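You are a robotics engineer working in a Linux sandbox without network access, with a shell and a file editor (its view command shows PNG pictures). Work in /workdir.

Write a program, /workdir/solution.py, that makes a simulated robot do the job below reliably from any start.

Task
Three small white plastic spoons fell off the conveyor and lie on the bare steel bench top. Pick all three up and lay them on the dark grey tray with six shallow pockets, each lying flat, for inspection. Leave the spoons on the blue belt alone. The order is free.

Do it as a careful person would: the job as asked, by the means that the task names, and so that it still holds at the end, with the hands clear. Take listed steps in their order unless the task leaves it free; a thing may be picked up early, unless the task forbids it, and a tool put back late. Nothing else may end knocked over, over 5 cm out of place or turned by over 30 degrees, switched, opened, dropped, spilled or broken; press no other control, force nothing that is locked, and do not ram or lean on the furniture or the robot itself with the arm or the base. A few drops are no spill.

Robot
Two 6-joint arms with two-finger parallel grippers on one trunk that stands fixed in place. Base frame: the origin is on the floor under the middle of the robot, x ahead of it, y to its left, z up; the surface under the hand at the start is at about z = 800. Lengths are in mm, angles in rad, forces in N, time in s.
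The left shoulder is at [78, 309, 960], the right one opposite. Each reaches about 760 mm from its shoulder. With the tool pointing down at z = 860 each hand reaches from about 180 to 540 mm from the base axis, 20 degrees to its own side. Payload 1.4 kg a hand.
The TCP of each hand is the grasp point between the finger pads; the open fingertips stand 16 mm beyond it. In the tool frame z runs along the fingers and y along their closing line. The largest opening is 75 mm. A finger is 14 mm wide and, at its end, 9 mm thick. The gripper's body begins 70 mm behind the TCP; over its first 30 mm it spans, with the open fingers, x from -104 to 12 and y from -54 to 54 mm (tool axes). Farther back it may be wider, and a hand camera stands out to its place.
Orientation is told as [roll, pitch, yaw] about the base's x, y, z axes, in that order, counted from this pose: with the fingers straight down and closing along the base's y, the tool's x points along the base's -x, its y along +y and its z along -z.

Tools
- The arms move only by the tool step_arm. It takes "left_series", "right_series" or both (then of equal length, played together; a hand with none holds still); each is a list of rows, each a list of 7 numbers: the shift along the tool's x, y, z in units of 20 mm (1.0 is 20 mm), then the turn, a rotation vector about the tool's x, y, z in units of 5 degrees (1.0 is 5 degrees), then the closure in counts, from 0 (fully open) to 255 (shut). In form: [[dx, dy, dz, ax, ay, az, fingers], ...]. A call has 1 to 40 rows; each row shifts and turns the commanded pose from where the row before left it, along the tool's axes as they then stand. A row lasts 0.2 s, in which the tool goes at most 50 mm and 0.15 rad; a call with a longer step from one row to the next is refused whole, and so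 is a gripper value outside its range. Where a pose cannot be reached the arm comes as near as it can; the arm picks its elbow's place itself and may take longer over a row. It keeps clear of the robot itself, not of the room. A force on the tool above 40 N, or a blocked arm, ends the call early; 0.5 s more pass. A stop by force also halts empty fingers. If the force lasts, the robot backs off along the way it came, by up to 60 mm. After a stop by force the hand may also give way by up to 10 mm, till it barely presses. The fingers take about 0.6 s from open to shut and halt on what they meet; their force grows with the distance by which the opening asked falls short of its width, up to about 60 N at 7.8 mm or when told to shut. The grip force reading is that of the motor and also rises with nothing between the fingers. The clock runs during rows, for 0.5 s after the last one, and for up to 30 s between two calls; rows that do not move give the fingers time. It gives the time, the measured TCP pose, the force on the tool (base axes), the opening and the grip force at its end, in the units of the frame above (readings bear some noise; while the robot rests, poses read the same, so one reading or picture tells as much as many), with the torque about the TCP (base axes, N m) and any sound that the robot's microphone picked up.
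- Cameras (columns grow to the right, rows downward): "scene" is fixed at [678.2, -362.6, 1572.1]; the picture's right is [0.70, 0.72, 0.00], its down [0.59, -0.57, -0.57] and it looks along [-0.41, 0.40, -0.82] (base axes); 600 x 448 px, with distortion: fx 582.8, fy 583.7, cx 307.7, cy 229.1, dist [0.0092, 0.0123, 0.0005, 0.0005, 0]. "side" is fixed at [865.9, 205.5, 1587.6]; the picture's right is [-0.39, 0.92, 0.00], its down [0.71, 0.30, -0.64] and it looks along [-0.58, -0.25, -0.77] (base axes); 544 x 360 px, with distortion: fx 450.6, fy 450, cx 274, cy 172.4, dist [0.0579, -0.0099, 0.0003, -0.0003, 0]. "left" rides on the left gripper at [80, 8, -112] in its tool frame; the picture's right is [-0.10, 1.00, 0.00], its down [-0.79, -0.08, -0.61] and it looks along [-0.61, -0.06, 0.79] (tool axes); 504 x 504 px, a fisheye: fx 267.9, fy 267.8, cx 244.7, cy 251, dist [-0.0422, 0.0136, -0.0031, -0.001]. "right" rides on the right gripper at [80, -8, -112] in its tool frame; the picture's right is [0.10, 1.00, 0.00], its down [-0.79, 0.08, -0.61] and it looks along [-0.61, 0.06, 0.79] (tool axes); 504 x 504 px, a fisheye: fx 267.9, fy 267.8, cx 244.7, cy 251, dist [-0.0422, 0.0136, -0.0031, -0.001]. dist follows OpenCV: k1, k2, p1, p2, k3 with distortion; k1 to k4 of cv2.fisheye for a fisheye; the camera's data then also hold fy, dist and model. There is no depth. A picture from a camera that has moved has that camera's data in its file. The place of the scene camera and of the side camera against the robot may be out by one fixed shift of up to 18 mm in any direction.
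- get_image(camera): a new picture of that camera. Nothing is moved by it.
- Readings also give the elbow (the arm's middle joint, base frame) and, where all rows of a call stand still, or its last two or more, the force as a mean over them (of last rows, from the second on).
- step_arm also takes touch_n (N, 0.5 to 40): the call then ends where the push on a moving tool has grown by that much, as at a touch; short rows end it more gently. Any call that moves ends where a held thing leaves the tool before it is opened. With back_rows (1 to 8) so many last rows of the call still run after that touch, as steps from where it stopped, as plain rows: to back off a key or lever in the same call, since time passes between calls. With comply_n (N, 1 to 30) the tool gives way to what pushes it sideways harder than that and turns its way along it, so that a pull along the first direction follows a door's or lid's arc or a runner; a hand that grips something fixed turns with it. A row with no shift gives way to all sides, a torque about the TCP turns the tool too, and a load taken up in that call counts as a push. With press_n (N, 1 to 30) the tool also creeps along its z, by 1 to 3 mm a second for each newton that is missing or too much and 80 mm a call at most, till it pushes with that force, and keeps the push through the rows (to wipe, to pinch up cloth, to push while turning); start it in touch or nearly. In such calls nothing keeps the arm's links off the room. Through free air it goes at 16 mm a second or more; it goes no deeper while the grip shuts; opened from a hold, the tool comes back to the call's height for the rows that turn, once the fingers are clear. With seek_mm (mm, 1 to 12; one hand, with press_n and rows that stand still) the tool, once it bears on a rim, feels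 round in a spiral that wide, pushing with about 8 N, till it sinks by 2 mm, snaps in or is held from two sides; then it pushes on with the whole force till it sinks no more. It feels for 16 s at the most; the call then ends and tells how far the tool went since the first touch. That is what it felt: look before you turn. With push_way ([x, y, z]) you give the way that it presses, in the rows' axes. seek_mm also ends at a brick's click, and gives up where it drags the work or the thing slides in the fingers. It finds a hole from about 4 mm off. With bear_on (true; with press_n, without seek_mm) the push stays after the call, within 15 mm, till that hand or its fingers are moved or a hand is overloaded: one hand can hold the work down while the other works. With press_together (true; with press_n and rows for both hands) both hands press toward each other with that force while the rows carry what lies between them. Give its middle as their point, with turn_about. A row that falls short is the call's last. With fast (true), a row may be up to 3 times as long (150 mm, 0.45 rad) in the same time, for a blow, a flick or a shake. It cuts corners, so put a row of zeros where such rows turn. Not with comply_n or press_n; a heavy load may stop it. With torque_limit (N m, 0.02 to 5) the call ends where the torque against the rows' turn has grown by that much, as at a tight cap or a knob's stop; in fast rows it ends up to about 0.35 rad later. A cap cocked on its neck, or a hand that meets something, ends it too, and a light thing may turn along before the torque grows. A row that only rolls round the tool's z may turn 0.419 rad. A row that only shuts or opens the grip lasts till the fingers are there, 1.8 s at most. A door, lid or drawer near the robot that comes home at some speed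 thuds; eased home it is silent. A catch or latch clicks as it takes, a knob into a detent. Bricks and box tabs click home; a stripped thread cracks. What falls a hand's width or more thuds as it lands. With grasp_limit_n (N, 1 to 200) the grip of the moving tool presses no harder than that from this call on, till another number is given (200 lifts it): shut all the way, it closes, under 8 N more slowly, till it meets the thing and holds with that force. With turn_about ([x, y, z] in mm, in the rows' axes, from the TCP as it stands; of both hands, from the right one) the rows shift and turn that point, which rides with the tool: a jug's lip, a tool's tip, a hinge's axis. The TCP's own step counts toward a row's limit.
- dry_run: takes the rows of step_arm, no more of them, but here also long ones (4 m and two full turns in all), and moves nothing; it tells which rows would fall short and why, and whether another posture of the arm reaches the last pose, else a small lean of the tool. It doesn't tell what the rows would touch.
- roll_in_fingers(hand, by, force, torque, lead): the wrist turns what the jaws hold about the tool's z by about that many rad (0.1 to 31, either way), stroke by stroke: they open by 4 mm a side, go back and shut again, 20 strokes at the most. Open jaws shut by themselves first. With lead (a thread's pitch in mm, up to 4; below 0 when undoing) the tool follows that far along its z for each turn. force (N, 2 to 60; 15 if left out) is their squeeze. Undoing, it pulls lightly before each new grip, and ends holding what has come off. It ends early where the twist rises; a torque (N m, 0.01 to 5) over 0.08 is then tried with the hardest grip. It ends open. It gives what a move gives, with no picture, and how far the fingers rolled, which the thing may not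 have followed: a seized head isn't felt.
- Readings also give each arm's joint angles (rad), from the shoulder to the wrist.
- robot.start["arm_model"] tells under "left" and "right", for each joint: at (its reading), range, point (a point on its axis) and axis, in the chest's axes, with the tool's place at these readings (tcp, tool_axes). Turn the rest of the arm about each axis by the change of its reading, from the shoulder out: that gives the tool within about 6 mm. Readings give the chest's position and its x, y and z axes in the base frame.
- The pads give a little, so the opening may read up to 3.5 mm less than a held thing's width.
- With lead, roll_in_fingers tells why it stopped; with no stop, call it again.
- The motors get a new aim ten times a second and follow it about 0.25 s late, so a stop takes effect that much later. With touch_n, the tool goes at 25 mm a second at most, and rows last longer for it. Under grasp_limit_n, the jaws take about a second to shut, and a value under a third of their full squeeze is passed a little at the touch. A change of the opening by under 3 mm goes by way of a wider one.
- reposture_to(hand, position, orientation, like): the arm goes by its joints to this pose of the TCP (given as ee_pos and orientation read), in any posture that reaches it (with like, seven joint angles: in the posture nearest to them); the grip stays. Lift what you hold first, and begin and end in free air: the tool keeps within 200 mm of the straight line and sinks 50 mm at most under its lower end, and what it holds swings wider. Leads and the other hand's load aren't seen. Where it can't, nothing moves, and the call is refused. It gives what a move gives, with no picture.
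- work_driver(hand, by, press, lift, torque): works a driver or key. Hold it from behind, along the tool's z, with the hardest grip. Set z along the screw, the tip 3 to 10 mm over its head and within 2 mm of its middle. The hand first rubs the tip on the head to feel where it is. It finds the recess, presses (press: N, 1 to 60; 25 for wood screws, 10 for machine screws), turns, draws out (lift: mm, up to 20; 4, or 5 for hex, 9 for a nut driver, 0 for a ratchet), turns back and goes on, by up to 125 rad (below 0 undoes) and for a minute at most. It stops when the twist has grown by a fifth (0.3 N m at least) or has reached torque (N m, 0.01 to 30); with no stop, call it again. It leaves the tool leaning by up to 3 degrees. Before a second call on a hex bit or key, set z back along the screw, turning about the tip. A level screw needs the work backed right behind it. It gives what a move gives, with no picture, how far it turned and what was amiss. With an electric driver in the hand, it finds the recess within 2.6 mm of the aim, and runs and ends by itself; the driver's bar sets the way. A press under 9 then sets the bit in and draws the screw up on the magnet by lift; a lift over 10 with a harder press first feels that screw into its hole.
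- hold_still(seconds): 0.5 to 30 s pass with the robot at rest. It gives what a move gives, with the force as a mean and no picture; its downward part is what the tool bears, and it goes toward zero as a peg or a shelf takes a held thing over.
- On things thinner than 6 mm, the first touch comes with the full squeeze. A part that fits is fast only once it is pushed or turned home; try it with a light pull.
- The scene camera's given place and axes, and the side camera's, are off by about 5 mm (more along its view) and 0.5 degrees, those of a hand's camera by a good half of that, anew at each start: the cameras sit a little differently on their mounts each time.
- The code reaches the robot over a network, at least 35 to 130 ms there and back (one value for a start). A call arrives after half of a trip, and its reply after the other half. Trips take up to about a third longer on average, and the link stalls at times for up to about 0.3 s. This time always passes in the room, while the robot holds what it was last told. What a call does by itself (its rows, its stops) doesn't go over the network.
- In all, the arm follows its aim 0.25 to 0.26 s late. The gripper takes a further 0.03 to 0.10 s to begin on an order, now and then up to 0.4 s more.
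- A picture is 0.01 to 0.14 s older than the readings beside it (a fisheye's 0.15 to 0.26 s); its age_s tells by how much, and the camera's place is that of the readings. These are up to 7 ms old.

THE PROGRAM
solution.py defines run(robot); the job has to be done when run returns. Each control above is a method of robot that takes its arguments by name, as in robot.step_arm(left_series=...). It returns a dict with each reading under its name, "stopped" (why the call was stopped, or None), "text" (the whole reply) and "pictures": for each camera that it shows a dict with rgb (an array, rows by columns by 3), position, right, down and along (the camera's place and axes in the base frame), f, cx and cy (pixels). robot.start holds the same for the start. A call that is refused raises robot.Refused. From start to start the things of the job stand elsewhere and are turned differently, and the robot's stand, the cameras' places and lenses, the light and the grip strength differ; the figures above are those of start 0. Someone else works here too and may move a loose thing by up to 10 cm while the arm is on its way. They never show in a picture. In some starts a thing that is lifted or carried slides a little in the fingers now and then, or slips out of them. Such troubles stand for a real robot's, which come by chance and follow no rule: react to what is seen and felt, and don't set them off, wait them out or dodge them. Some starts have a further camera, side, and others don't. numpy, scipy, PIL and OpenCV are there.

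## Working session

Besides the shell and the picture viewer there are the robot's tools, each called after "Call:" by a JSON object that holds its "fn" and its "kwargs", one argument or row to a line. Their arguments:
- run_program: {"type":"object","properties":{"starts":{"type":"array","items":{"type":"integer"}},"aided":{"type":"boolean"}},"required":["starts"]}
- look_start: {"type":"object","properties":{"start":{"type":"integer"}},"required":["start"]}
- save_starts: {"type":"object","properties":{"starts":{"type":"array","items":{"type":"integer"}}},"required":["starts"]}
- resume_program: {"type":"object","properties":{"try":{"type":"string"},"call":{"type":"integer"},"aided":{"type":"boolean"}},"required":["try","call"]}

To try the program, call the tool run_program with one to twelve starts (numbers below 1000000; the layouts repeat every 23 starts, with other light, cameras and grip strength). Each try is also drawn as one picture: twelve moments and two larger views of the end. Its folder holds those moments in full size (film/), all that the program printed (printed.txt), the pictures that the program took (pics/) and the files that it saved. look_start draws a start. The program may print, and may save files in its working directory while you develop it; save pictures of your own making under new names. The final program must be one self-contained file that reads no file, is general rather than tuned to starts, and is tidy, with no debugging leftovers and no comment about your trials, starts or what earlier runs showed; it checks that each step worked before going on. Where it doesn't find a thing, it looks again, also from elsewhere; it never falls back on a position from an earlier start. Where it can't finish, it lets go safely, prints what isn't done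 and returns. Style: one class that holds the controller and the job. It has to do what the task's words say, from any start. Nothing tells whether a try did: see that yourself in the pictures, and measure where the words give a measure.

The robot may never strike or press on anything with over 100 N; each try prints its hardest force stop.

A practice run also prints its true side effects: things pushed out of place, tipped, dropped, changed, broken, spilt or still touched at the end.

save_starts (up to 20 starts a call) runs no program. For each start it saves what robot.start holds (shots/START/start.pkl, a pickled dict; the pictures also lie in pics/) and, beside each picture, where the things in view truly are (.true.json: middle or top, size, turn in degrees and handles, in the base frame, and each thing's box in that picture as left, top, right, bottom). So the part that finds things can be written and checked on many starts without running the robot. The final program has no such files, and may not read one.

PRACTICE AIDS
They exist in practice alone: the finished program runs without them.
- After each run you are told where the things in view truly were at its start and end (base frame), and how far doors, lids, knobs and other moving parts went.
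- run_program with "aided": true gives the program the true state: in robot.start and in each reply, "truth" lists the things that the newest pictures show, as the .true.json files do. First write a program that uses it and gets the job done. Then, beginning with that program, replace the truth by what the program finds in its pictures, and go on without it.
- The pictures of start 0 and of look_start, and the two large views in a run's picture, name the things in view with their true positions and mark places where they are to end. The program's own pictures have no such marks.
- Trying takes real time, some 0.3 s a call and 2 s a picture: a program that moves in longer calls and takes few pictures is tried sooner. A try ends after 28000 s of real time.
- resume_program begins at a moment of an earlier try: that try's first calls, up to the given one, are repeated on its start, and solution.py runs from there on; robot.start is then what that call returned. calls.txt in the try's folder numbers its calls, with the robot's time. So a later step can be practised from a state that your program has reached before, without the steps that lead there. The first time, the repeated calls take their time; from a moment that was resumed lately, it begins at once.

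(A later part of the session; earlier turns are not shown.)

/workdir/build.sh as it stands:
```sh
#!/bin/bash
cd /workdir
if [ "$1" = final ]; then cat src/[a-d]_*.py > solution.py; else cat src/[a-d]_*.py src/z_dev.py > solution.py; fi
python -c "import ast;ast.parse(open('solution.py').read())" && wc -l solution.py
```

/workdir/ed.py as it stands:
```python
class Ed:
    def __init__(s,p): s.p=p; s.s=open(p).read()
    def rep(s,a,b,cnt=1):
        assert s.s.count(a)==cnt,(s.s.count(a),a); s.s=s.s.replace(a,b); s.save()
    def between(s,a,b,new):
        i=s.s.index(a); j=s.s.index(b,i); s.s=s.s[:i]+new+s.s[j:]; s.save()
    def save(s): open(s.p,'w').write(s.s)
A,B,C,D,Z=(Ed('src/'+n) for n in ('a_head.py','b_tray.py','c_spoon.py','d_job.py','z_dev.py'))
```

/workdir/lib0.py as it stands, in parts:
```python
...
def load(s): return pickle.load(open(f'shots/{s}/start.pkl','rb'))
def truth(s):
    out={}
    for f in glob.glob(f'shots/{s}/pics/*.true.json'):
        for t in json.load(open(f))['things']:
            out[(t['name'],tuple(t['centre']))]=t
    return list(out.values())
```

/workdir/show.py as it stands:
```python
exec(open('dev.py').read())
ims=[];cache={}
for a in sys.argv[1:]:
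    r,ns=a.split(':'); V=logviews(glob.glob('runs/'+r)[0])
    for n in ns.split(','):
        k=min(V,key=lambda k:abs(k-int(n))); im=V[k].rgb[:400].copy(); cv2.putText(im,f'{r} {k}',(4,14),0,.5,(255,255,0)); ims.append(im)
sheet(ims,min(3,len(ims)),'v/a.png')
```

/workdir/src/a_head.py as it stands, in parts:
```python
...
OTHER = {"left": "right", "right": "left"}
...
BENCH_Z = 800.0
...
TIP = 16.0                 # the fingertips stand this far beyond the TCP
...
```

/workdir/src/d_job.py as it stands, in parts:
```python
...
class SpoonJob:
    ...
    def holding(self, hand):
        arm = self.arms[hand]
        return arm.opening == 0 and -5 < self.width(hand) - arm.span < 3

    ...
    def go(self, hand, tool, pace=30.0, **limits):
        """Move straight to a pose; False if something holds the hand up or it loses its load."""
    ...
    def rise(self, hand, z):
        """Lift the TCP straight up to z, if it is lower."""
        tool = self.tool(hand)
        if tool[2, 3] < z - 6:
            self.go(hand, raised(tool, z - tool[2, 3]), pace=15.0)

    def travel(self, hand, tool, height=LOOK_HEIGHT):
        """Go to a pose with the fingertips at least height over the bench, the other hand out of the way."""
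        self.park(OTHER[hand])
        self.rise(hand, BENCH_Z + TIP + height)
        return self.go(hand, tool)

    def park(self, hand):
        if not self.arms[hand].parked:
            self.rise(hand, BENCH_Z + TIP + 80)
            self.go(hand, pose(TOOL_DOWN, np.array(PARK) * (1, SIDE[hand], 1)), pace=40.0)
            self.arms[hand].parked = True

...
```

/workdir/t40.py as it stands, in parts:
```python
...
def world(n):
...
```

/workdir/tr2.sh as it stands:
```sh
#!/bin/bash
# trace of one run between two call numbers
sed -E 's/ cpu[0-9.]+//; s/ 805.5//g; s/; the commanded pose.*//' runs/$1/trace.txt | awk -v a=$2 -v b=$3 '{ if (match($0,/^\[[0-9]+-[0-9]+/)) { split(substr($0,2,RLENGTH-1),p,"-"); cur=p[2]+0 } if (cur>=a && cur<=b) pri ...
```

Call:
{"fn": "run_program", "kwargs": {
  "starts": [3,10,13,17],
  "aided": true
}}

```text
start 3: the program ran to its end; ended at 671 s after 465 calls; force stops 0; side effects: none; picture: runs/021_start3/film.png
truly, at the start (base frame, mm): plastic spoon middle [272.0, 61.0, 803.0], turned -67.0 degrees; sample tray middle [331.0, -84.0, 805.0], turned -173.0 degrees; plastic spoon middle [333.0, -265.0, 803.0], turned -106.0 degrees; plastic spoon middle [262.0, -317.0, 803.0], turned 1.0 degrees; scrap cup middle [525.0, -485.0, 828.0], turned -90.0 degrees; catch tray middle [604.0, -171.0, 825.0], turned -90.0 degrees; start button middle [522.0, -605.0, 874.0], slid to -0.0 (shut 0.0, open 4.0); sample cup middle [440.0, 300.0, 828.0], turned -90.0 degrees; scorched spoon middle [614.0, -506.0, 807.0], turned 86.0 degrees; measuring wheel middle [665.0, -6.0, 932.0], turned to -0.0 degrees (shut 0.0, open 360.0); inspection dish middle [645.0, -475.0, 808.0], turned -90.0 degrees; encoder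 arm middle [681.0, 31.0, 929.0], turned to -0.0 degrees (shut 0.0, open 100.0); speed dial middle [595.0, -605.0, 883.0], turned to 0.0 degrees (shut 0.0, open 120.0); stop button middle [522.0, -675.0, 874.0], slid to -0.0 (shut 0.0, open 4.0); tub lid middle [565.0, 305.0, 856.0], turned -90.0 degrees; batch tub middle [565.0, 305.0, 829.0], turned -90.0 degrees
truly, at the end (base frame, mm): plastic spoon middle [362.0, -31.0, 808.0], turned -176.0 degrees; sample tray middle [330.0, -75.0, 805.0], turned -172.0 degrees; plastic spoon middle [373.0, -106.0, 808.0], turned 9.0 degrees; plastic spoon middle [365.0, -68.0, 808.0], turned -174.0 degrees; tare key middle [427.0, 407.0, 836.0], slid to -0.0 (shut 0.0, open 2.0); sample cup middle [440.0, 300.0, 828.0], turned -90.0 degrees; bench scale middle [495.0, 450.0, 821.0], turned -90.0 degrees; tub lid middle [565.0, 305.0, 856.0], turned -90.0 degrees; scrap cup middle [525.0, -485.0, 828.0], turned -90.0 degrees; batch tub middle [565.0, 305.0, 829.0], turned -90.0 degrees; start button middle [522.0, -605.0, 874.0], slid to -0.0 (shut 0.0, open 4.0); batch card middle [445.0, 625.0, 801.0], turned -86.0 degrees; catch tray middle [604.0, -171.0, 825.0], turned -90.0 degrees; scorched spoon middle [614.0, -506.0, 807.0], turned 86.0 degrees; speed dial middle [595.0, -605.0, 883.0], turned to 0.0 degrees (shut 0.0, open 120.0); stop button middle [522.0, -675.0, 874.0], slid to -0.0 (shut 0.0, open 4.0)
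truly, parts that move: start button slides from 0 (shut) to 4 (open) mm: -0 at the start, -0 to -0 on the way, -0 at the end; measuring wheel turns from 0 (shut) to 360 (open) degrees: -0 at the start, -0 to -0 on the way, -0 at the end; encoder arm turns from 0 (shut) to 100 (open) degrees: -0 at the start, -0 to -0 on the way, -0 at the end; speed dial turns from 0 (shut) to 120 (open) degrees: 0 at the start, 0 to 0 on the way, 0 at the end; stop button slides from 0 (shut) to 4 (open) mm: -0 at the start, -0 to -0 on the way, -0 at the end; tare key slides from 0 (shut) to 2 (open) mm: -0 at the start, -0 to -0 on the way, -0 at the end; main switch turns from 0 (shut) to 90 (open) degrees: 90 at the start, 90 to 90 on the way, 90 at the end
Done: all three spoons lie flat in pockets of the tray.

start 10: the program ran to its end; ended at 503 s after 319 calls; force stops 0; side effects: none; picture: runs/021_start10/film.png
truly, at the start (base frame, mm): plastic spoon middle [422.0, 236.0, 803.0], turned 69.0 degrees; sample tray middle [363.0, 57.0, 805.0], turned 172.0 degrees; plastic spoon middle [358.0, -78.0, 803.0], turned 90.0 degrees; plastic spoon middle [343.0, -238.0, 803.0], turned 87.0 degrees; tare key middle [499.0, 457.0, 836.0], slid to -0.0 (shut 0.0, open 2.0); sample cup middle [512.0, 350.0, 828.0], turned -90.0 degrees; bench scale middle [567.0, 500.0, 821.0], turned -90.0 degrees; catch tray middle [654.0, -121.0, 825.0], turned -90.0 degrees; batch card middle [517.0, 675.0, 801.0], turned -86.0 degrees; measuring wheel middle [715.0, 44.0, 932.0], turned to -0.0 degrees (shut 0.0, open 360.0); tub lid middle [637.0, 355.0, 856.0], turned -90.0 degrees; batch tub middle [637.0, 355.0, 829.0], turned -90.0 degrees; scrap cup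 middle [575.0, -435.0, 828.0], turned -90.0 degrees
truly, at the end (base frame, mm): plastic spoon middle [400.0, 52.0, 808.0], turned -10.0 degrees; sample tray middle [363.0, 57.0, 805.0], turned 172.0 degrees; plastic spoon middle [321.0, 24.0, 808.0], turned -7.0 degrees; plastic spoon middle [393.0, 14.0, 808.0], turned -7.0 degrees; sample cup middle [512.0, 350.0, 828.0], turned -90.0 degrees; tare key middle [499.0, 457.0, 836.0], slid to -0.0 (shut 0.0, open 2.0); scrap cup middle [575.0, -435.0, 828.0], turned -90.0 degrees; bench scale middle [567.0, 500.0, 821.0], turned -90.0 degrees; start button middle [572.0, -555.0, 874.0], slid to -0.0 (shut 0.0, open 4.0); tub lid middle [637.0, 355.0, 856.0], turned -90.0 degrees; batch tub middle [637.0, 355.0, 829.0], turned -90.0 degrees
truly, parts that move: tare key slides from 0 (shut) to 2 (open) mm: -0 at the start, -0 to -0 on the way, -0 at the end; measuring wheel turns from 0 (shut) to 360 (open) degrees: -0 at the start, -0 to -0 on the way, -0 at the end; start button slides from 0 (shut) to 4 (open) mm: -0 at the start, -0 to -0 on the way, -0 at the end; encoder arm turns from 0 (shut) to 100 (open) degrees: -0 at the start, -0 to -0 on the way, -0 at the end; speed dial turns from 0 (shut) to 120 (open) degrees: 0 at the start, 0 to 0 on the way, 0 at the end; stop button slides from 0 (shut) to 4 (open) mm: -0 at the start, -0 to -0 on the way, -0 at the end
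Done: all three spoons lie flat in pockets of the tray.

start 13: the program ran to its end; ended at 559 s after 364 calls; force stops 0; side effects: none; picture: runs/021_start13/film.png
truly, at the start (base frame, mm): plastic spoon middle [317.0, 291.0, 803.0], turned -99.0 degrees; sample tray middle [342.0, 67.0, 805.0], turned 157.0 degrees; plastic spoon middle [340.0, -209.0, 803.0], turned 59.0 degrees; plastic spoon middle [285.0, -120.0, 803.0], turned -132.0 degrees; catch tray middle [654.0, -71.0, 825.0], turned -90.0 degrees; scrap cup middle [575.0, -385.0, 828.0], turned -90.0 degrees; sample cup middle [521.0, 400.0, 828.0], turned -90.0 degrees; measuring wheel middle [715.0, 94.0, 932.0], turned to -0.0 degrees (shut 0.0, open 360.0)
truly, at the end (base frame, mm): plastic spoon middle [390.0, 87.0, 808.0], turned 157.0 degrees; sample tray middle [342.0, 67.0, 805.0], turned 157.0 degrees; plastic spoon middle [363.0, 16.0, 808.0], turned 158.0 degrees; plastic spoon middle [374.0, 53.0, 808.0], turned 158.0 degrees; sample cup middle [521.0, 400.0, 828.0], turned -90.0 degrees; tare key middle [508.0, 507.0, 836.0], slid to -0.0 (shut 0.0, open 2.0); scrap cup middle [575.0, -385.0, 828.0], turned -90.0 degrees; start button middle [572.0, -505.0, 874.0], slid to -0.0 (shut 0.0, open 4.0); tub lid middle [646.0, 405.0, 856.0], turned -90.0 degrees; stop button middle [572.0, -575.0, 874.0], slid to -0.0 (shut 0.0, open 4.0); bench scale middle [576.0, 550.0, 821.0], turned -90.0 degrees; batch tub middle [646.0, 405.0, 829.0], turned -90.0 degrees; speed dial middle [645.0, -505.0, 883.0], turned to 0.0 degrees (shut 0.0, open 120.0)
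truly, parts that move: measuring wheel turns from 0 (shut) to 360 (open) degrees: -0 at the start, -0 to -0 on the way, -0 at the end; start button slides from 0 (shut) to 4 (open) mm: -0 at the start, -0 to -0 on the way, -0 at the end; stop button slides from 0 (shut) to 4 (open) mm: -0 at the start, -0 to -0 on the way, -0 at the end; speed dial turns from 0 (shut) to 120 (open) degrees: 0 at the start, 0 to 0 on the way, 0 at the end; tare key slides from 0 (shut) to 2 (open) mm: -0 at the start, -0 to -0 on the way, -0 at the end; encoder arm turns from 0 (shut) to 100 (open) degrees: -0 at the start, -0 to -0 on the way, -0 at the end; direction switch turns from 0 (shut) to 60 (open) degrees: 0 at the start, 0 to 0 on the way, 0 at the end; main switch turns from 0 (shut) to 90 (open) degrees: 90 at the start, 90 to 90 on the way, 90 at the end
Done: all three spoons lie flat in pockets of the tray.

start 17: the program ran to its end; ended at 552 s after 367 calls; force stops 0; side effects: none; picture: runs/021_start17/film.png
truly, at the start (base frame, mm): plastic spoon middle [350.0, 135.0, 803.0], turned 110.0 degrees; sample tray middle [323.0, -30.0, 805.0], turned 73.0 degrees; plastic spoon middle [271.0, -306.0, 803.0], turned 97.0 degrees; plastic spoon middle [287.0, -172.0, 803.0], turned -98.0 degrees; sample cup middle [486.0, 300.0, 828.0], turned -90.0 degrees; scrap cup middle [525.0, -485.0, 828.0], turned -90.0 degrees; measuring wheel middle [665.0, -6.0, 932.0], turned to -0.0 degrees (shut 0.0, open 360.0); catch tray middle [604.0, -171.0, 825.0], turned -90.0 degrees; encoder arm middle [681.0, 32.0, 929.0], turned to -0.0 degrees (shut 0.0, open 100.0); start button middle [522.0, -605.0, 874.0], slid to -0.0 (shut 0.0, open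 4.0); tare key middle [473.0, 407.0, 836.0], slid to -0.0 (shut 0.0, open 2.0)
truly, at the end (base frame, mm): plastic spoon middle [274.0, -56.0, 808.0], turned -107.0 degrees; sample tray middle [323.0, -30.0, 805.0], turned 74.0 degrees; plastic spoon middle [337.0, 6.0, 808.0], turned -97.0 degrees; plastic spoon middle [295.0, 14.0, 808.0], turned 73.0 degrees; tare key middle [473.0, 407.0, 836.0], slid to -0.0 (shut 0.0, open 2.0); sample cup middle [482.0, 304.0, 828.0], turned -90.0 degrees; scrap cup middle [525.0, -485.0, 828.0], turned -90.0 degrees; bench scale middle [541.0, 450.0, 821.0], turned -90.0 degrees; tub lid middle [611.0, 305.0, 856.0], turned -90.0 degrees; batch tub middle [611.0, 305.0, 829.0], turned -90.0 degrees; start button middle [522.0, -605.0, 874.0], slid to -0.0 (shut 0.0, open 4.0); batch card middle [491.0, 625.0, 801.0], turned -86.0 degrees; catch tray middle [604.0, -171.0, 825.0], turned -90.0 degrees; scorched spoon middle [614.0, -506.0, 807.0], turned 86.0 degrees
truly, parts that move: measuring wheel turns from 0 (shut) to 360 (open) degrees: -0 at the start, -0 to -0 on the way, -0 at the end; encoder arm turns from 0 (shut) to 100 (open) degrees: -0 at the start, -0 to -0 on the way, -0 at the end; start button slides from 0 (shut) to 4 (open) mm: -0 at the start, -0 to -0 on the way, -0 at the end; tare key slides from 0 (shut) to 2 (open) mm: -0 at the start, -0 to -0 on the way, -0 at the end; pressure knob turns from 0 (shut) to 180 (open) degrees: 180 at the start, 180 to 180 on the way, 180 at the end; speed dial turns from 0 (shut) to 120 (open) degrees: 0 at the start, 0 to 0 on the way, 0 at the end; stop button slides from 0 (shut) to 4 (open) mm: -0 at the start, -0 to -0 on the way, -0 at the end; main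 switch turns from 0 (shut) to 90 (open) degrees: 90 at the start, 90 to 90 on the way, 90 at the end
Done: all three spoons lie flat in pockets of the tray.
```

```bash
cd /workdir && python tt.py '021_*'
```

```text
== runs/021_start10
[0-41 t50] survey (435 237 68)0.55/0 (366 -75 89)0.79/0 (349 -236 86)0.67/0 (653 -331 -85)0.31/0
[41-44 t83] laid   TRUE 
DROPPED lean -0 (434 239 70)0.55/0 (366 -75 89)0.79/0 (349 -236 86)0.67/0 (653 -331 -85)0.31/0
DROPPED lean -0 (435 239 70)0.56/0 (366 -75 89)0.79/0 (349 -236 86)0.67/0 (653 -331 -85)0.31/0
DROPPED lean -0 (435 239 69)0.61/0 (366 -75 89)0.79/0 (349 -236 86)0.67/0 (653 -331 -85)0.31/0
DROPPED lean -0 (435 239 69)0.63/0 (366 -75 89)0.79/0 (349 -236 86)0.67/0 (653 -331 -85)0.31/0
DROPPED lean -0 (434 240 69)0.62/0 (366 -75 89)0.79/0 (349 -236 86)0.67/0 (653 -331 -85)0.31/0
DROPPED lean -0 (435 239 69)0.61/0 (366 -75 89)0.79/0 (349 -236 86)0.67/0 (653 -331 -85)0.31/0
DROPPED lean -0 (435 240 69)0.60/0 (366 -75 89)0.79/0 (349 -236 86)0.67/0 (653 -331 -85)0.31/0
DROPPED lean -0 (435 239 69)0.60/0 (366 -75 89)0.79/0 (349 -236 86)0.67/0 (653 -331 -85)0.31/0
DROPPED lean -0 (435 239 70)0.57/0 (366 -75 89)0.79/0 (349 -236 86)0.67/0 (653 -331 -85)0.31/0
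[213-213 t352] plan right (349 -236 86) turned -0 lean 0 cost 0.30
[247-251 t404] laid [2]  TRUE 
[251-251 t404] plan right (366 -75 89) turned -0 lean 0 cost 0.39
[281-285 t453] laid [5] [2]  TRUE 
[285-285 t453] plan left (435 239 70) turned 0 lean 0 cost 0.25
[314-318 t498] laid [5] [1] [2]  TRUE 
Done: all three spoons lie flat in pockets of the tray.
== runs/021_start13
[0-42 t50] survey (270 -118 -130)0.77/0 (332 -198 59)0.67/0
[42-45 t82] laid   TRUE 
DROPPED lean -0 (332 -203 59)0.67/0 (420 -439 -77)0.50/0
DROPPED lean -0 (420 -439 -77)0.50/0 (336 -109 164)0.51/0F (219 -67 -179)0.36/0F
DROPPED lean -0 (336 -109 164)0.51/0F (219 -67 -179)0.36/0F (446 -300 137)0.43/0F
[127-127 t199] plan right (336 -109 164) turned 180 lean 0 cost 0.26 STUB
[181-185 t268] laid [2](-33 33 -0 -6)ASKEW0.64  TRUE  (-39 35 811 y-6 t165)
[185-205 t292] slide right (347 28 815 150) -> (341 28 817 158)
[205-209 t296] laid [2]F  TRUE 
[212-212 t303] plan right (444 -298 136) turned 180 lean 30 cost 2.06 STUB
   STOP 233 stopped in row 4 (right hand): the held thing left the tool
[232-233 t338] go FAILED right (452 -318 851 -44) [-11  -3  11.9] [-2  3 -0.2] deg
[242-245 t358] laid [2]F  TRUE 
[248-288 t416] survey (297 295 -98)0.33/0 (403 -318 123)0.67/0
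[288-291 t449] laid [2]F  TRUE 
[291-291 t449] plan right (403 -318 123) turned 180 lean 0 cost 0.29
[322-326 t495] laid [1] [2]F  TRUE 
[330-330 t505] plan left (298 295 -99) turned 180 lean 0 cost 0.26
[359-363 t553] laid [0] [1] [2]  TRUE 
Done: all three spoons lie flat in pockets of the tray.
== runs/021_start17
[0-40 t54] survey (341 140 110)0.62/0 (462 409 -5)0.31/0 (263 -303 97)0.70/0 (278 -177 -98)0.69/0 (510 -146 90
[40-43 t86] laid   TRUE 
DROPPED lean -0 (340 142 111)0.72/0 (462 409 -5)0.31/0 (263 -303 97)0.70/0 (278 -177 -98)0.69/0 (510 -146 90)0
DROPPED lean -0 (340 142 110)0.76/0 (462 409 -5)0.31/0 (263 -303 97)0.70/0 (278 -177 -98)0.69/0 (510 -146 90)0
DROPPED lean -0 (340 143 110)0.75/0 (462 409 -5)0.31/0 (263 -303 97)0.70/0 (278 -177 -98)0.69/0 (510 -146 90)0
DROPPED lean -0 (340 142 111)0.75/0 (462 409 -5)0.31/0 (263 -303 97)0.70/0 (278 -177 -98)0.69/0 (510 -146 90)0
DROPPED lean -0 (462 409 -5)0.31/0 (263 -303 97)0.70/0 (278 -177 -98)0.69/0 (510 -146 90)0.35/0F (176 -3 133)0
DROPPED lean -0 (462 409 -5)0.31/0 (280 -179 -97)0.69/0 (510 -146 90)0.35/0F (176 -3 133)0.34/0 (257 3 73)0.30
DROPPED lean -0 (462 409 -5)0.31/0 (510 -146 90)0.35/0F (176 -3 133)0.34/0 (257 3 73)0.30/0F (451 152 68)0.75/
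DROPPED lean 0 (462 409 -5)0.31/0 (510 -146 90)0.35/0F (176 -3 133)0.34/0 (257 3 73)0.30/0F (597 300 -39)0.30/
DROPPED lean 0 (462 409 -5)0.31/0 (510 -146 90)0.35/0F (176 -3 133)0.34/0 (257 3 73)0.30/0F (597 300 -39)0.30/
[235-235 t366] plan right (419 -416 36) turned -0 lean 7 cost 0.76
   STOP 257 stopped in row 16 (right hand): the held thing left the tool
[265-269 t418] laid [5](33 42 -0 -19)ASKEW0.81  TRUE  (26 44 810 y-16 t10)
[269-286 t444] slide left (282 11 814 63) -> (291 19 816 74)
[286-290 t448] laid [5]  TRUE 
[290-290 t448] plan left (408 228 63) turned 0 lean 0 cost 0.29
[322-326 t499] laid [5] [2]  TRUE 
[326-326 t499] plan right (364 -239 -131) turned 180 lean 0 cost 0.09
[362-366 t547] laid [2] [4] [5]  TRUE  (38 -4 808 y-171 t3)
Done: all three spoons lie flat in pockets of the tray.
== runs/021_start3
[0-39 t52] survey (268 56 -68)0.72/0 (461 414 -38)0.30/0 (650 278 27)0.32/0F (180 27 -166)0.30/0 (319 -273 -10
[39-42 t84] laid   TRUE 
DROPPED lean -0 (461 414 -38)0.30/0 (650 278 27)0.32/0F (180 27 -166)0.30/0 (319 -273 -108)0.62/0 (252 -320 1)
   STOP 92 stopped in row 7 (right hand): the held thing left the tool
DROPPED lean -0 (461 414 -38)0.30/0 (650 278 27)0.32/0F (180 27 -166)0.30/0 (252 -320 1)0.54/0 (174 -0 130)0.3
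DROPPED lean -0 (461 414 -38)0.30/0 (650 278 27)0.32/0F (180 27 -166)0.30/0 (174 -0 130)0.31/0 (353 120 -172)0
DROPPED lean 0 (461 414 -38)0.30/0 (650 278 27)0.32/0F (180 27 -166)0.30/0 (174 -0 130)0.31/0 (353 120 -172)0.
   STOP 181 stopped in row 7 (right hand): the held thing left the tool
DROPPED lean 0.25 (461 414 -38)0.30/0 (650 278 27)0.32/0F (180 27 -166)0.30/0 (174 -0 130)0.31/0 (353 120 -172
[202-202 t309] bumped BUMP [0.3, -3.9, 15.2] [-0.49, 0.64, 0.09]
[202-202 t309] bumped BUMP [0.3, -3.9, 15.2] [-0.49, 0.64, 0.09]
DROPPED lean -0 (461 414 -38)0.30/0 (650 278 27)0.32/0F (180 27 -166)0.30/0 (174 -0 130)0.31/0 (353 120 -172)0
DROPPED lean 0.25 (461 414 -38)0.30/0 (650 278 27)0.32/0F (180 27 -166)0.30/0 (174 -0 130)0.31/0 (353 120 -172
DROPPED lean 0 (461 414 -38)0.30/0 (650 278 27)0.32/0F (180 27 -166)0.30/0 (174 -0 130)0.31/0 (353 120 -172)0.
DROPPED lean 0 (461 414 -38)0.30/0 (650 278 27)0.32/0F (180 27 -166)0.30/0 (174 -0 130)0.31/0 (353 120 -172)0.
[295-295 t437] plan right (407 -257 -21) turned -0 lean 7 cost 0.42
   STOP 314 stopped in row 6 (right hand): the held thing left the tool
[313-314 t467] go FAILED right (369 -119 851 6) [-5 20  1.9] [-0 -0  3.9] deg
[323-327 t484] laid   TRUE  (-37 86 803 y145 t0)
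[327-327 t484] plan right (372 -169 -29) turned -20 lean 0 cost 2.21
[365-369 t536] laid [2]  TRUE 
[369-369 t536] plan left (353 120 -172) turned 180 lean 0 cost 0.16 STUB
[415-421 t603] go FAILED left (385 -41 896 2) [-14  14   5.6] [3 3 0.1] deg
[415-424 t607] laid [0]F [2]  TRUE 
[428-428 t616] plan right (381 -356 157) turned 180 lean 0 cost 0.28 STUB
[460-464 t666] laid [0]F [1]F [2]  TRUE 
Done: all three spoons lie flat in pockets of the tray.
```

```bash
cd /workdir && ./tr2.sh 021_start3 369 425; X=zzz ./tr2.sh 021_start13 228 246; python - <<'EOF'
import pickle
L=pickle.load(open('runs/021_start17/log.pkl','rb')); last=None
for i,(t,o) in enumerate(L):
    if t=='view':
        c=[x['centre'] for x in L[i-1][1].get('truth') or [] if x['name']=='sample cup']
        if c and c!=last: print(o['n'],c); last=c
        elif c: print(o['n'],end=' ')
EOF
```

```text
[369-369 t536] measure_tray right q1.00 n307 d231 (322.1 -84.5 811.1 -174) tilt [0.2 0.1]
[365-369 t536] inspect_tray True laid [2] | (461.5 414.5 -38)0.30/0 (650.0 278.0 27)0.32/0F (180.0 27.3 -166)0.30/0 (174.3 -0.9 130)0.31/0 (353.5 120.
[369-369 t536] plan left (353.5 120.2 -172) turned 180 lean 0 open 40 cost 0.16 STUB
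[373-378 t556] settle [ 0.7 -0.3  1.4] [ 0.1  0.1 -0.3] deg F [-5.0, 1.8, -0.3]
     match 0.56 (354.1 118.7 -173) moved (-1.1 -1.0 0.0 -1)
[380-387 t563] touch_down h 0.2 [ 0.3 -0.7 -0.2] [ 0.8  1.9 -0.1] deg F [-2.4, 0.4, 1.9]
     match 0.55 (354.9 118.2 805.7 -172) moved (-0.7 0.5 0.0 1)
[391-392 t573] set_fingers left 0 -> 9.1 f 11.2 at (375.8 128.3 815.0 7)
[369-392 t573] pick [22.2  0.   8.4]
     match 0.56 (336.0 -46.1 842.4 -170) moved (10.2 1.5 0.0 5)
[397-397 t578] measure_tray left q0.97 n256 d157 (322.5 -86.2 810.9 -174) tilt [-0.   0.2]
[397-404 t586] settle [-1.4 -0.1  0.5] [-0.3 -0.3  0. ] deg F [8.1, -7.2, 0.6]
     match 0.60 (348.3 -43.6 820.9 -174) moved (2.0 -0.1 0.0 0)
[407-407 t588] measure_tray left q0.97 n225 d135 (323.0 -85.4 811.2 -174) tilt [-0.   0.2]
[407-412 t593] settle [-0.5 -0.1 -0.8] [-0.4 -0.4  0. ] deg F [-3.1, 3.0, -0.8]
     match 0.59 (350.3 -42.9 823.8 -174) moved (0.0 -0.4 -0.0 -1)
[414-414 t594] measure_tray left q0.96 n222 d138 (322.8 -85.4 811.4 -174) tilt [0.  0.1]
[414-415 t597] set_fingers left 40.0 -> 40.0 f 0.1 at (385.4 -41.3 835.5 2)
[392-415 t597] lay True
[415-421 t603] go FAILED left (385.4 -41.3 896.0 2) [-14.1  14.1   5.6] [3.5 3.9 0.1] deg
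[424-424 t607] measure_tray left q1.00 n271 d232 (322.3 -87.1 811.8 -174) tilt [0.5 0.2]
[415-424 t607] inspect_tray True laid [0]F [2] | (461.5 414.5 -38)0.30/0 (650.0 278.0 27)0.32/0F (180.0 27.3 -166)0.30/0 (174.3 -0.9 130)0.31/0 (507.9
[231-232 t336] set_fingers right 0 -> 11.4 f 7.8 at (452.8 -318.5 814.4 -44)
[212-232 t336] pick [21.4  0.  -1.8]
   STOP 233 stopped in row 4 (right hand): the held thing left the tool
[232-233 t338] go FAILED right (452.8 -318.5 851.0 -44) [-11.6  -3.1  11.9] [-2.1  3.1 -0.2] deg
[232-236 t343] lay False
[237-238 t345] set_fingers right 40.0 -> 40.1 f 0.1 at (374.3 56.7 868.6 -22)
[242-242 t350] note_spoons (219.8 -67.4 -179)0.36/0F
[245-245 t358] measure_tray right q0.99 n277 d231 (327.1 75.3 811.6 158) tilt [-0.1 -0.1]
[242-245 t358] inspect_tray True laid [2]F | (219.8 -67.4 -179)0.36/0F
4 [[486.0, 300.0, 828.0]]
7 10 13 16 19 24 27 30 33 36 40 43 47 51 60 63 67 76 79 86 96 99 103 112 115 120 132 144 148 152 160 171 174 178 188 199 203 207 212 216 225 235 240 244 253 259 265 269 275 290 293 297 308 [[487.0, 300.0, 828.0]]
314 [[482.0, 304.0, 828.0]]
321 326 330 339 347 354 361 366 
```

```bash
cd /workdir && ./tr2.sh 021_start17 290 322; python - <<'EOF'
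import pickle
L=pickle.load(open('runs/021_start17/log.pkl','rb')); last=None
print([x for x in L[0][1]['truth'] if 'cup' in x['name']])
EOF
python show.py 021_start17:293,297,308; cat t40.py
```

```text
[290-290 t448] measure_tray left q1.00 n279 d230 (316.4 -30.8 811.7 74) tilt [0.4 0.2]
[286-290 t448] inspect_tray True laid [5] | (462.4 409.6 -5)0.31/0 (510.2 -146.1 90)0.35/0F (180.1 -4.4 158)0.34/0 (597.2 300.0 -39)0.30/0 (408.9 228.
[290-290 t448] plan left (408.9 228.9 63) turned 0 lean 0 open 40 cost 0.29
[293-295 t464] settle [ 0.  -0.2  0.9] [-0.1  0.5 -0.3] deg F [-4.0, 0.6, 1.8]
     match 0.86 (406.2 224.6 63) moved (-2.8 -0.4 0.0 1)
[297-306 t473] touch_down h -0.9 [-0.9 -0.5  0.6] [ 0.   3.  -0.2] deg F [-2.4, 0.1, 2.9]
     match 0.87 (406.7 226.4 804.6 62) moved (1.8 0.4 0.0 -1)
[308-310 t477] set_fingers left 0 -> 24.5 f 12.6 at (411.2 224.8 815.6 64)
[290-310 t477] pick [ 0.9 -0.  10.6]
     match 0.67 (265.9 -60.1 842.5 -113) moved (-0.7 0.4 -0.0 -6)
[314-314 t485] measure_tray left q0.96 n264 d156 (315.1 -30.9 812.9 74) tilt [-0.   0.3]
[314-319 t491] settle [-0.7 -0.  -0.8] [ 0.3 -0.1 -0. ] deg F [-0.9, 1.1, 0.4]
     match 0.85 (266.3 -59.9 825.1 -106) moved (0.4 -0.4 0.0 -0)
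[321-321 t492] measure_tray left q0.97 n250 d143 (316.6 -30.5 812.5 74) tilt [0.1 0.3]
[321-322 t494] set_fingers left 40.0 -> 39.8 f 0.1 at (266.6 -61.3 836.0 -100)
[310-322 t494] lay True
[{'name': 'sample cup', 'centre': [486.0, 300.0, 828.0], 'size': [84.0, 82.0, 55.0], 'yaw': -90.0, 'tilt': 0, 'foot_top_z': [800.0, 855.0]}, {'name': 'scrap cup', 'centre': [525.0, -485.0, 828.0], 'size': [84.0, 82.0, 55.0], 'yaw': -90.0, 'tilt': 0, 'foot_top_z': [800.0, 855.0]}]
import sys
exec(open('dev.py').read()); exec(open('src/d_job.py').read())
def world(n):
    T=truth(n)
    c=[x for x in T if x['name']=='catch tray']
    if c: cx,cy=c[0]['centre'][:2]
    else:
        s=[x for x in T if x['name']=='scrap cup']; cx,cy=(s[0]['centre'][0]+79,s[0]['centre'][1]+314) if s else (704,-171)
    tr=[x for x in T if x['name']=='sample tray'][0]
    sp=[flat_pose(*x['centre'][:2],805.5,math.radians(x['yaw']))@flat_pose(5,0,0,0) for x in T if x['name']=='plastic spoon' and x['centre'][2]<810]
    return cx-55,cy,flat_pose(*tr['centre'][:2],811,math.radians(tr['yaw'])),sp
def clear(tool,wall,cy):
    B=apply(tool,HAND_CORNERS); return np.maximum(np.maximum(wall-B[:,0],B[:,2]-935),abs(B[:,1]-cy)-200).min()
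def sim(n,off=(0,0),verbose=True):
    wall,cy,tray,sp=world(n); sh=pose(position=(*off,0))
    j=SpoonJob(SimpleNamespace(start=load(n))); j.tray=sh@tray
    j.loose=[SimpleNamespace(pose=sh@p,score=.6,tries=0,flipped=False) for p in sp]
    out=[]
    for k in range(6):
        if not j.loose: break
        g=j.plan(j.loose)
        if not g: out.append('NONE'); break
        c=clear(inverse(sh)@tool_for(g,0),wall,cy)
        t='%s(%.0f,%.0f) L%.0f T%.0f c%.1f cl%.0f'%(g.hand[0],*g.spoon.pose[:2,3],math.degrees(g.lean),math.degrees(heading(g.offset)),g.cost,c)
        j.forget(g.spoon)
        if g.relay:
            p=j.free_spot(g); t+=' RELAY(%.0f,%.0f)'%tuple(p[:2,3]); j.loose.append(SimpleNamespace(pose=p@inverse(g.offset),score=.6,tries=0,flipped=False))
        else:
            s,i,tu=j.best_pocket(g.hand,g.lean); j.laid.append(SimpleNamespace(pockets=[i],seated=True))
            t+=' >%d cl%.0f'%(i,clear(inverse(sh)@tool_over(j.pocket(i)@flat_pose(0,0,0,tu),g.lean),wall,cy))
        out.append(t)
    print(n,'|',' | '.join(out),flush=True)
if __name__=='__main__':
    off=tuple(map(float,sys.argv[1:3])) or (0,0)
    for n in range(23): sim(n,off)
```

View /workdir/v/a.png

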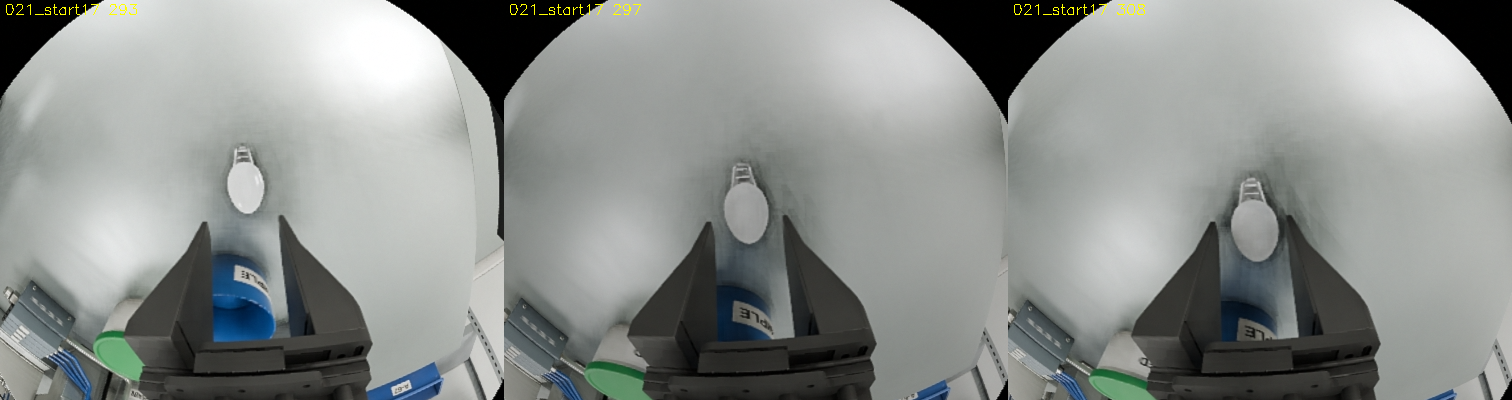

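```bash
cd /workdir && cat > t48.py <<'EOF'
exec(open('t40.py').read().split("if __name__")[0])
import collections
names=collections.Counter()
for n in range(23):
    T=truth(n); wall,cy,tray,sp=world(n)
    o=[x for x in T if x['name'] not in('plastic spoon','sample tray') and x['centre'][0]<700 and abs(x['centre'][1])<560 and x['centre'][2]<900]
    s=''
    for p in sp:
        d,x=min(((math.dist(p[:2,3],x['centre'][:2])-max(x['size'][:2])/2,x['name']) for x in o if x['name']!='catch tray'),default=(999,''))
        s+=' (%.0f,%.0f) %s %.0f;'%(*p[:2,3],x,d) if d<170 else ''
    cup=[x['centre'][:2] for x in T if x['name']=='sample cup']; scr=[x['centre'][:2] for x in T if x['name']=='scrap cup']
    print(n,'wall',wall,cy,'cup',cup,'scrap',scr,s)
    for x in o: names[x['name'],tuple(x['size'])]+=1
print(names)
EOF
python t48.py
```

```text
Traceback (most recent call last):
  File "/workdir/t48.py", line 9, in <module>
    d,x=min(((math.dist(p[:2,3],x['centre'][:2])-max(x['size'][:2])/2,x['name']) for x in o if x['name']!='catch tray'),default=(999,''))
        ~~~^^^^^^^^^^^^^^^^^^^^^^^^^^^^^^^^^^^^^^^^^^^^^^^^^^^^^^^^^^^^^^^^^^^^^^^^^^^^^^^^^^^^^^^^^^^^^^^^^^^^^^^^^^^^^^^^^^^^^^^^^^^^^^
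  File "/workdir/t48.py", line 9, in <genexpr>
    d,x=min(((math.dist(p[:2,3],x['centre'][:2])-max(x['size'][:2])/2,x['name']) for x in o if x['name']!='catch tray'),default=(999,''))
                                                     ~^^^^^^^^
KeyError: 'size'
```

```bash
cd /workdir && sed -i "s/and x\['centre'\]\[2\]<900\]/and x['centre'][2]<900 and 'size' in x]/" t48.py && python t48.py
```

```text
0 wall 649.0 -171.0 cup [[546.0, 300.0]] scrap [[625.0, -485.0]]  (543,150) sample cup 108;
1 wall 599.0 -171.0 cup [[560.0, 300.0]] scrap [] 
2 wall 549.0 -121.0 cup [[535.0, 350.0]] scrap []  (431,173) sample cup 164;
3 wall 549.0 -171.0 cup [[440.0, 300.0]] scrap [[525.0, -485.0]] 
4 wall 549.0 -171.0 cup [[496.0, 300.0]] scrap [[525.0, -485.0]] 
5 wall 599.0 -71.0 cup [[496.0, 400.0]] scrap [[575.0, -385.0]]  (465,235) sample cup 126;
6 wall 599.0 -121.0 cup [[549.0, 350.0]] scrap [[575.0, -435.0]] 
7 wall 599.0 -171.0 cup [[491.0, 300.0]] scrap []  (388,197) sample cup 104;
8 wall 549.0 -121.0 cup [[497.0, 350.0]] scrap [[525.0, -435.0]] 
9 wall 649.0 -171.0 cup [[591.0, 300.0]] scrap [[625.0, -485.0]]  (395,233) sample cup 165;
10 wall 599.0 -121.0 cup [[512.0, 350.0]] scrap [[575.0, -435.0]]  (424,241) sample cup 98;
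11 wall 599.0 -121.0 cup [[490.0, 350.0]] scrap [[575.0, -435.0]]  (415,225) sample cup 104;
12 wall 599.0 -71.0 cup [[516.0, 400.0]] scrap [[575.0, -385.0]] 
13 wall 599.0 -71.0 cup [[521.0, 400.0]] scrap [[575.0, -385.0]] 
14 wall 649.0 -121.0 cup [[567.0, 350.0]] scrap [[625.0, -435.0]] 
15 wall 599.0 -121.0 cup [[523.0, 350.0]] scrap [[575.0, -435.0]] 
16 wall 649.0 -171.0 cup [[600.0, 300.0]] scrap [[625.0, -485.0]]  (532,225) sample cup 59;
17 wall 549.0 -171.0 cup [[486.0, 300.0]] scrap [[525.0, -485.0]]  (348,140) sample cup 169;
18 wall 599.0 -171.0 cup [[575.0, 327.0]] scrap []  (401,225) sample cup 160;
19 wall 599.0 -71.0 cup [[498.0, 400.0]] scrap [[575.0, -385.0]] 
20 wall 599.0 -171.0 cup [[575.0, 332.0]] scrap []  (568,137) sample cup 153;
21 wall 599.0 -171.0 cup [[525.0, 300.0]] scrap [[575.0, -485.0]]  (359,168) sample cup 170;
22 wall 549.0 -121.0 cup [[465.0, 350.0]] scrap [[525.0, -435.0]] 
Counter({('sample cup', (84.0, 82.0, 55.0)): 23, ('catch tray', (370.0, 201.0, 50.0)): 19, ('scrap cup', (84.0, 82.0, 55.0)): 18, ('tub lid', (106.0, 106.0, 10.0)): 15, ('bench scale', (140.0, 190.0, 42.0)): 13, ('batch tub', (98.0, 98.0, 57.0)): 12, ('scorched spoon', (52.0, 26.0, 6.0)): 5, ('inspection dish', (135.0, 110.0, 16.0)): 4})
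```

```bash
cd /workdir && cat > e3.py <<'EOF'
from ed import *
D.rep('''        self.park(OTHER[hand])
        self.rise(hand, BENCH_Z + TIP + height)
        return self.go(hand, tool)
''','''        loaded = self.holding(hand)
        self.park(OTHER[hand])
        self.rise(hand, BENCH_Z + TIP + height)
        return self.holding(hand) == loaded and self.go(hand, tool)
''')
EOF
python e3.py && ./build.sh
cat > ends.py <<'EOF'
"""end state of aided runs, from the last truth seen with the tray in it"""
import sys,pickle,glob,math
for pat in sys.argv[1:]:
  for r in sorted(glob.glob('runs/'+pat)):
    L=pickle.load(open(r+'/log.pkl','rb')); tr=open(r+'/trace.txt').read()
    last=[o for t,o in L if 'clock' in o][-1]
    print(r[5:], 't%.0f'%last['clock'], 'picks',tr.count('] plan '),'slides',tr.count('] slide '),'stops',tr.count('STOP'),'bumps',tr.count('BUMP'),'fail',tr.count('FAILED'),'surveys',tr.count('] survey'),'|',tr.strip().split('\n')[-1][:60])
EOF
```

```text
1261 solution.py
```

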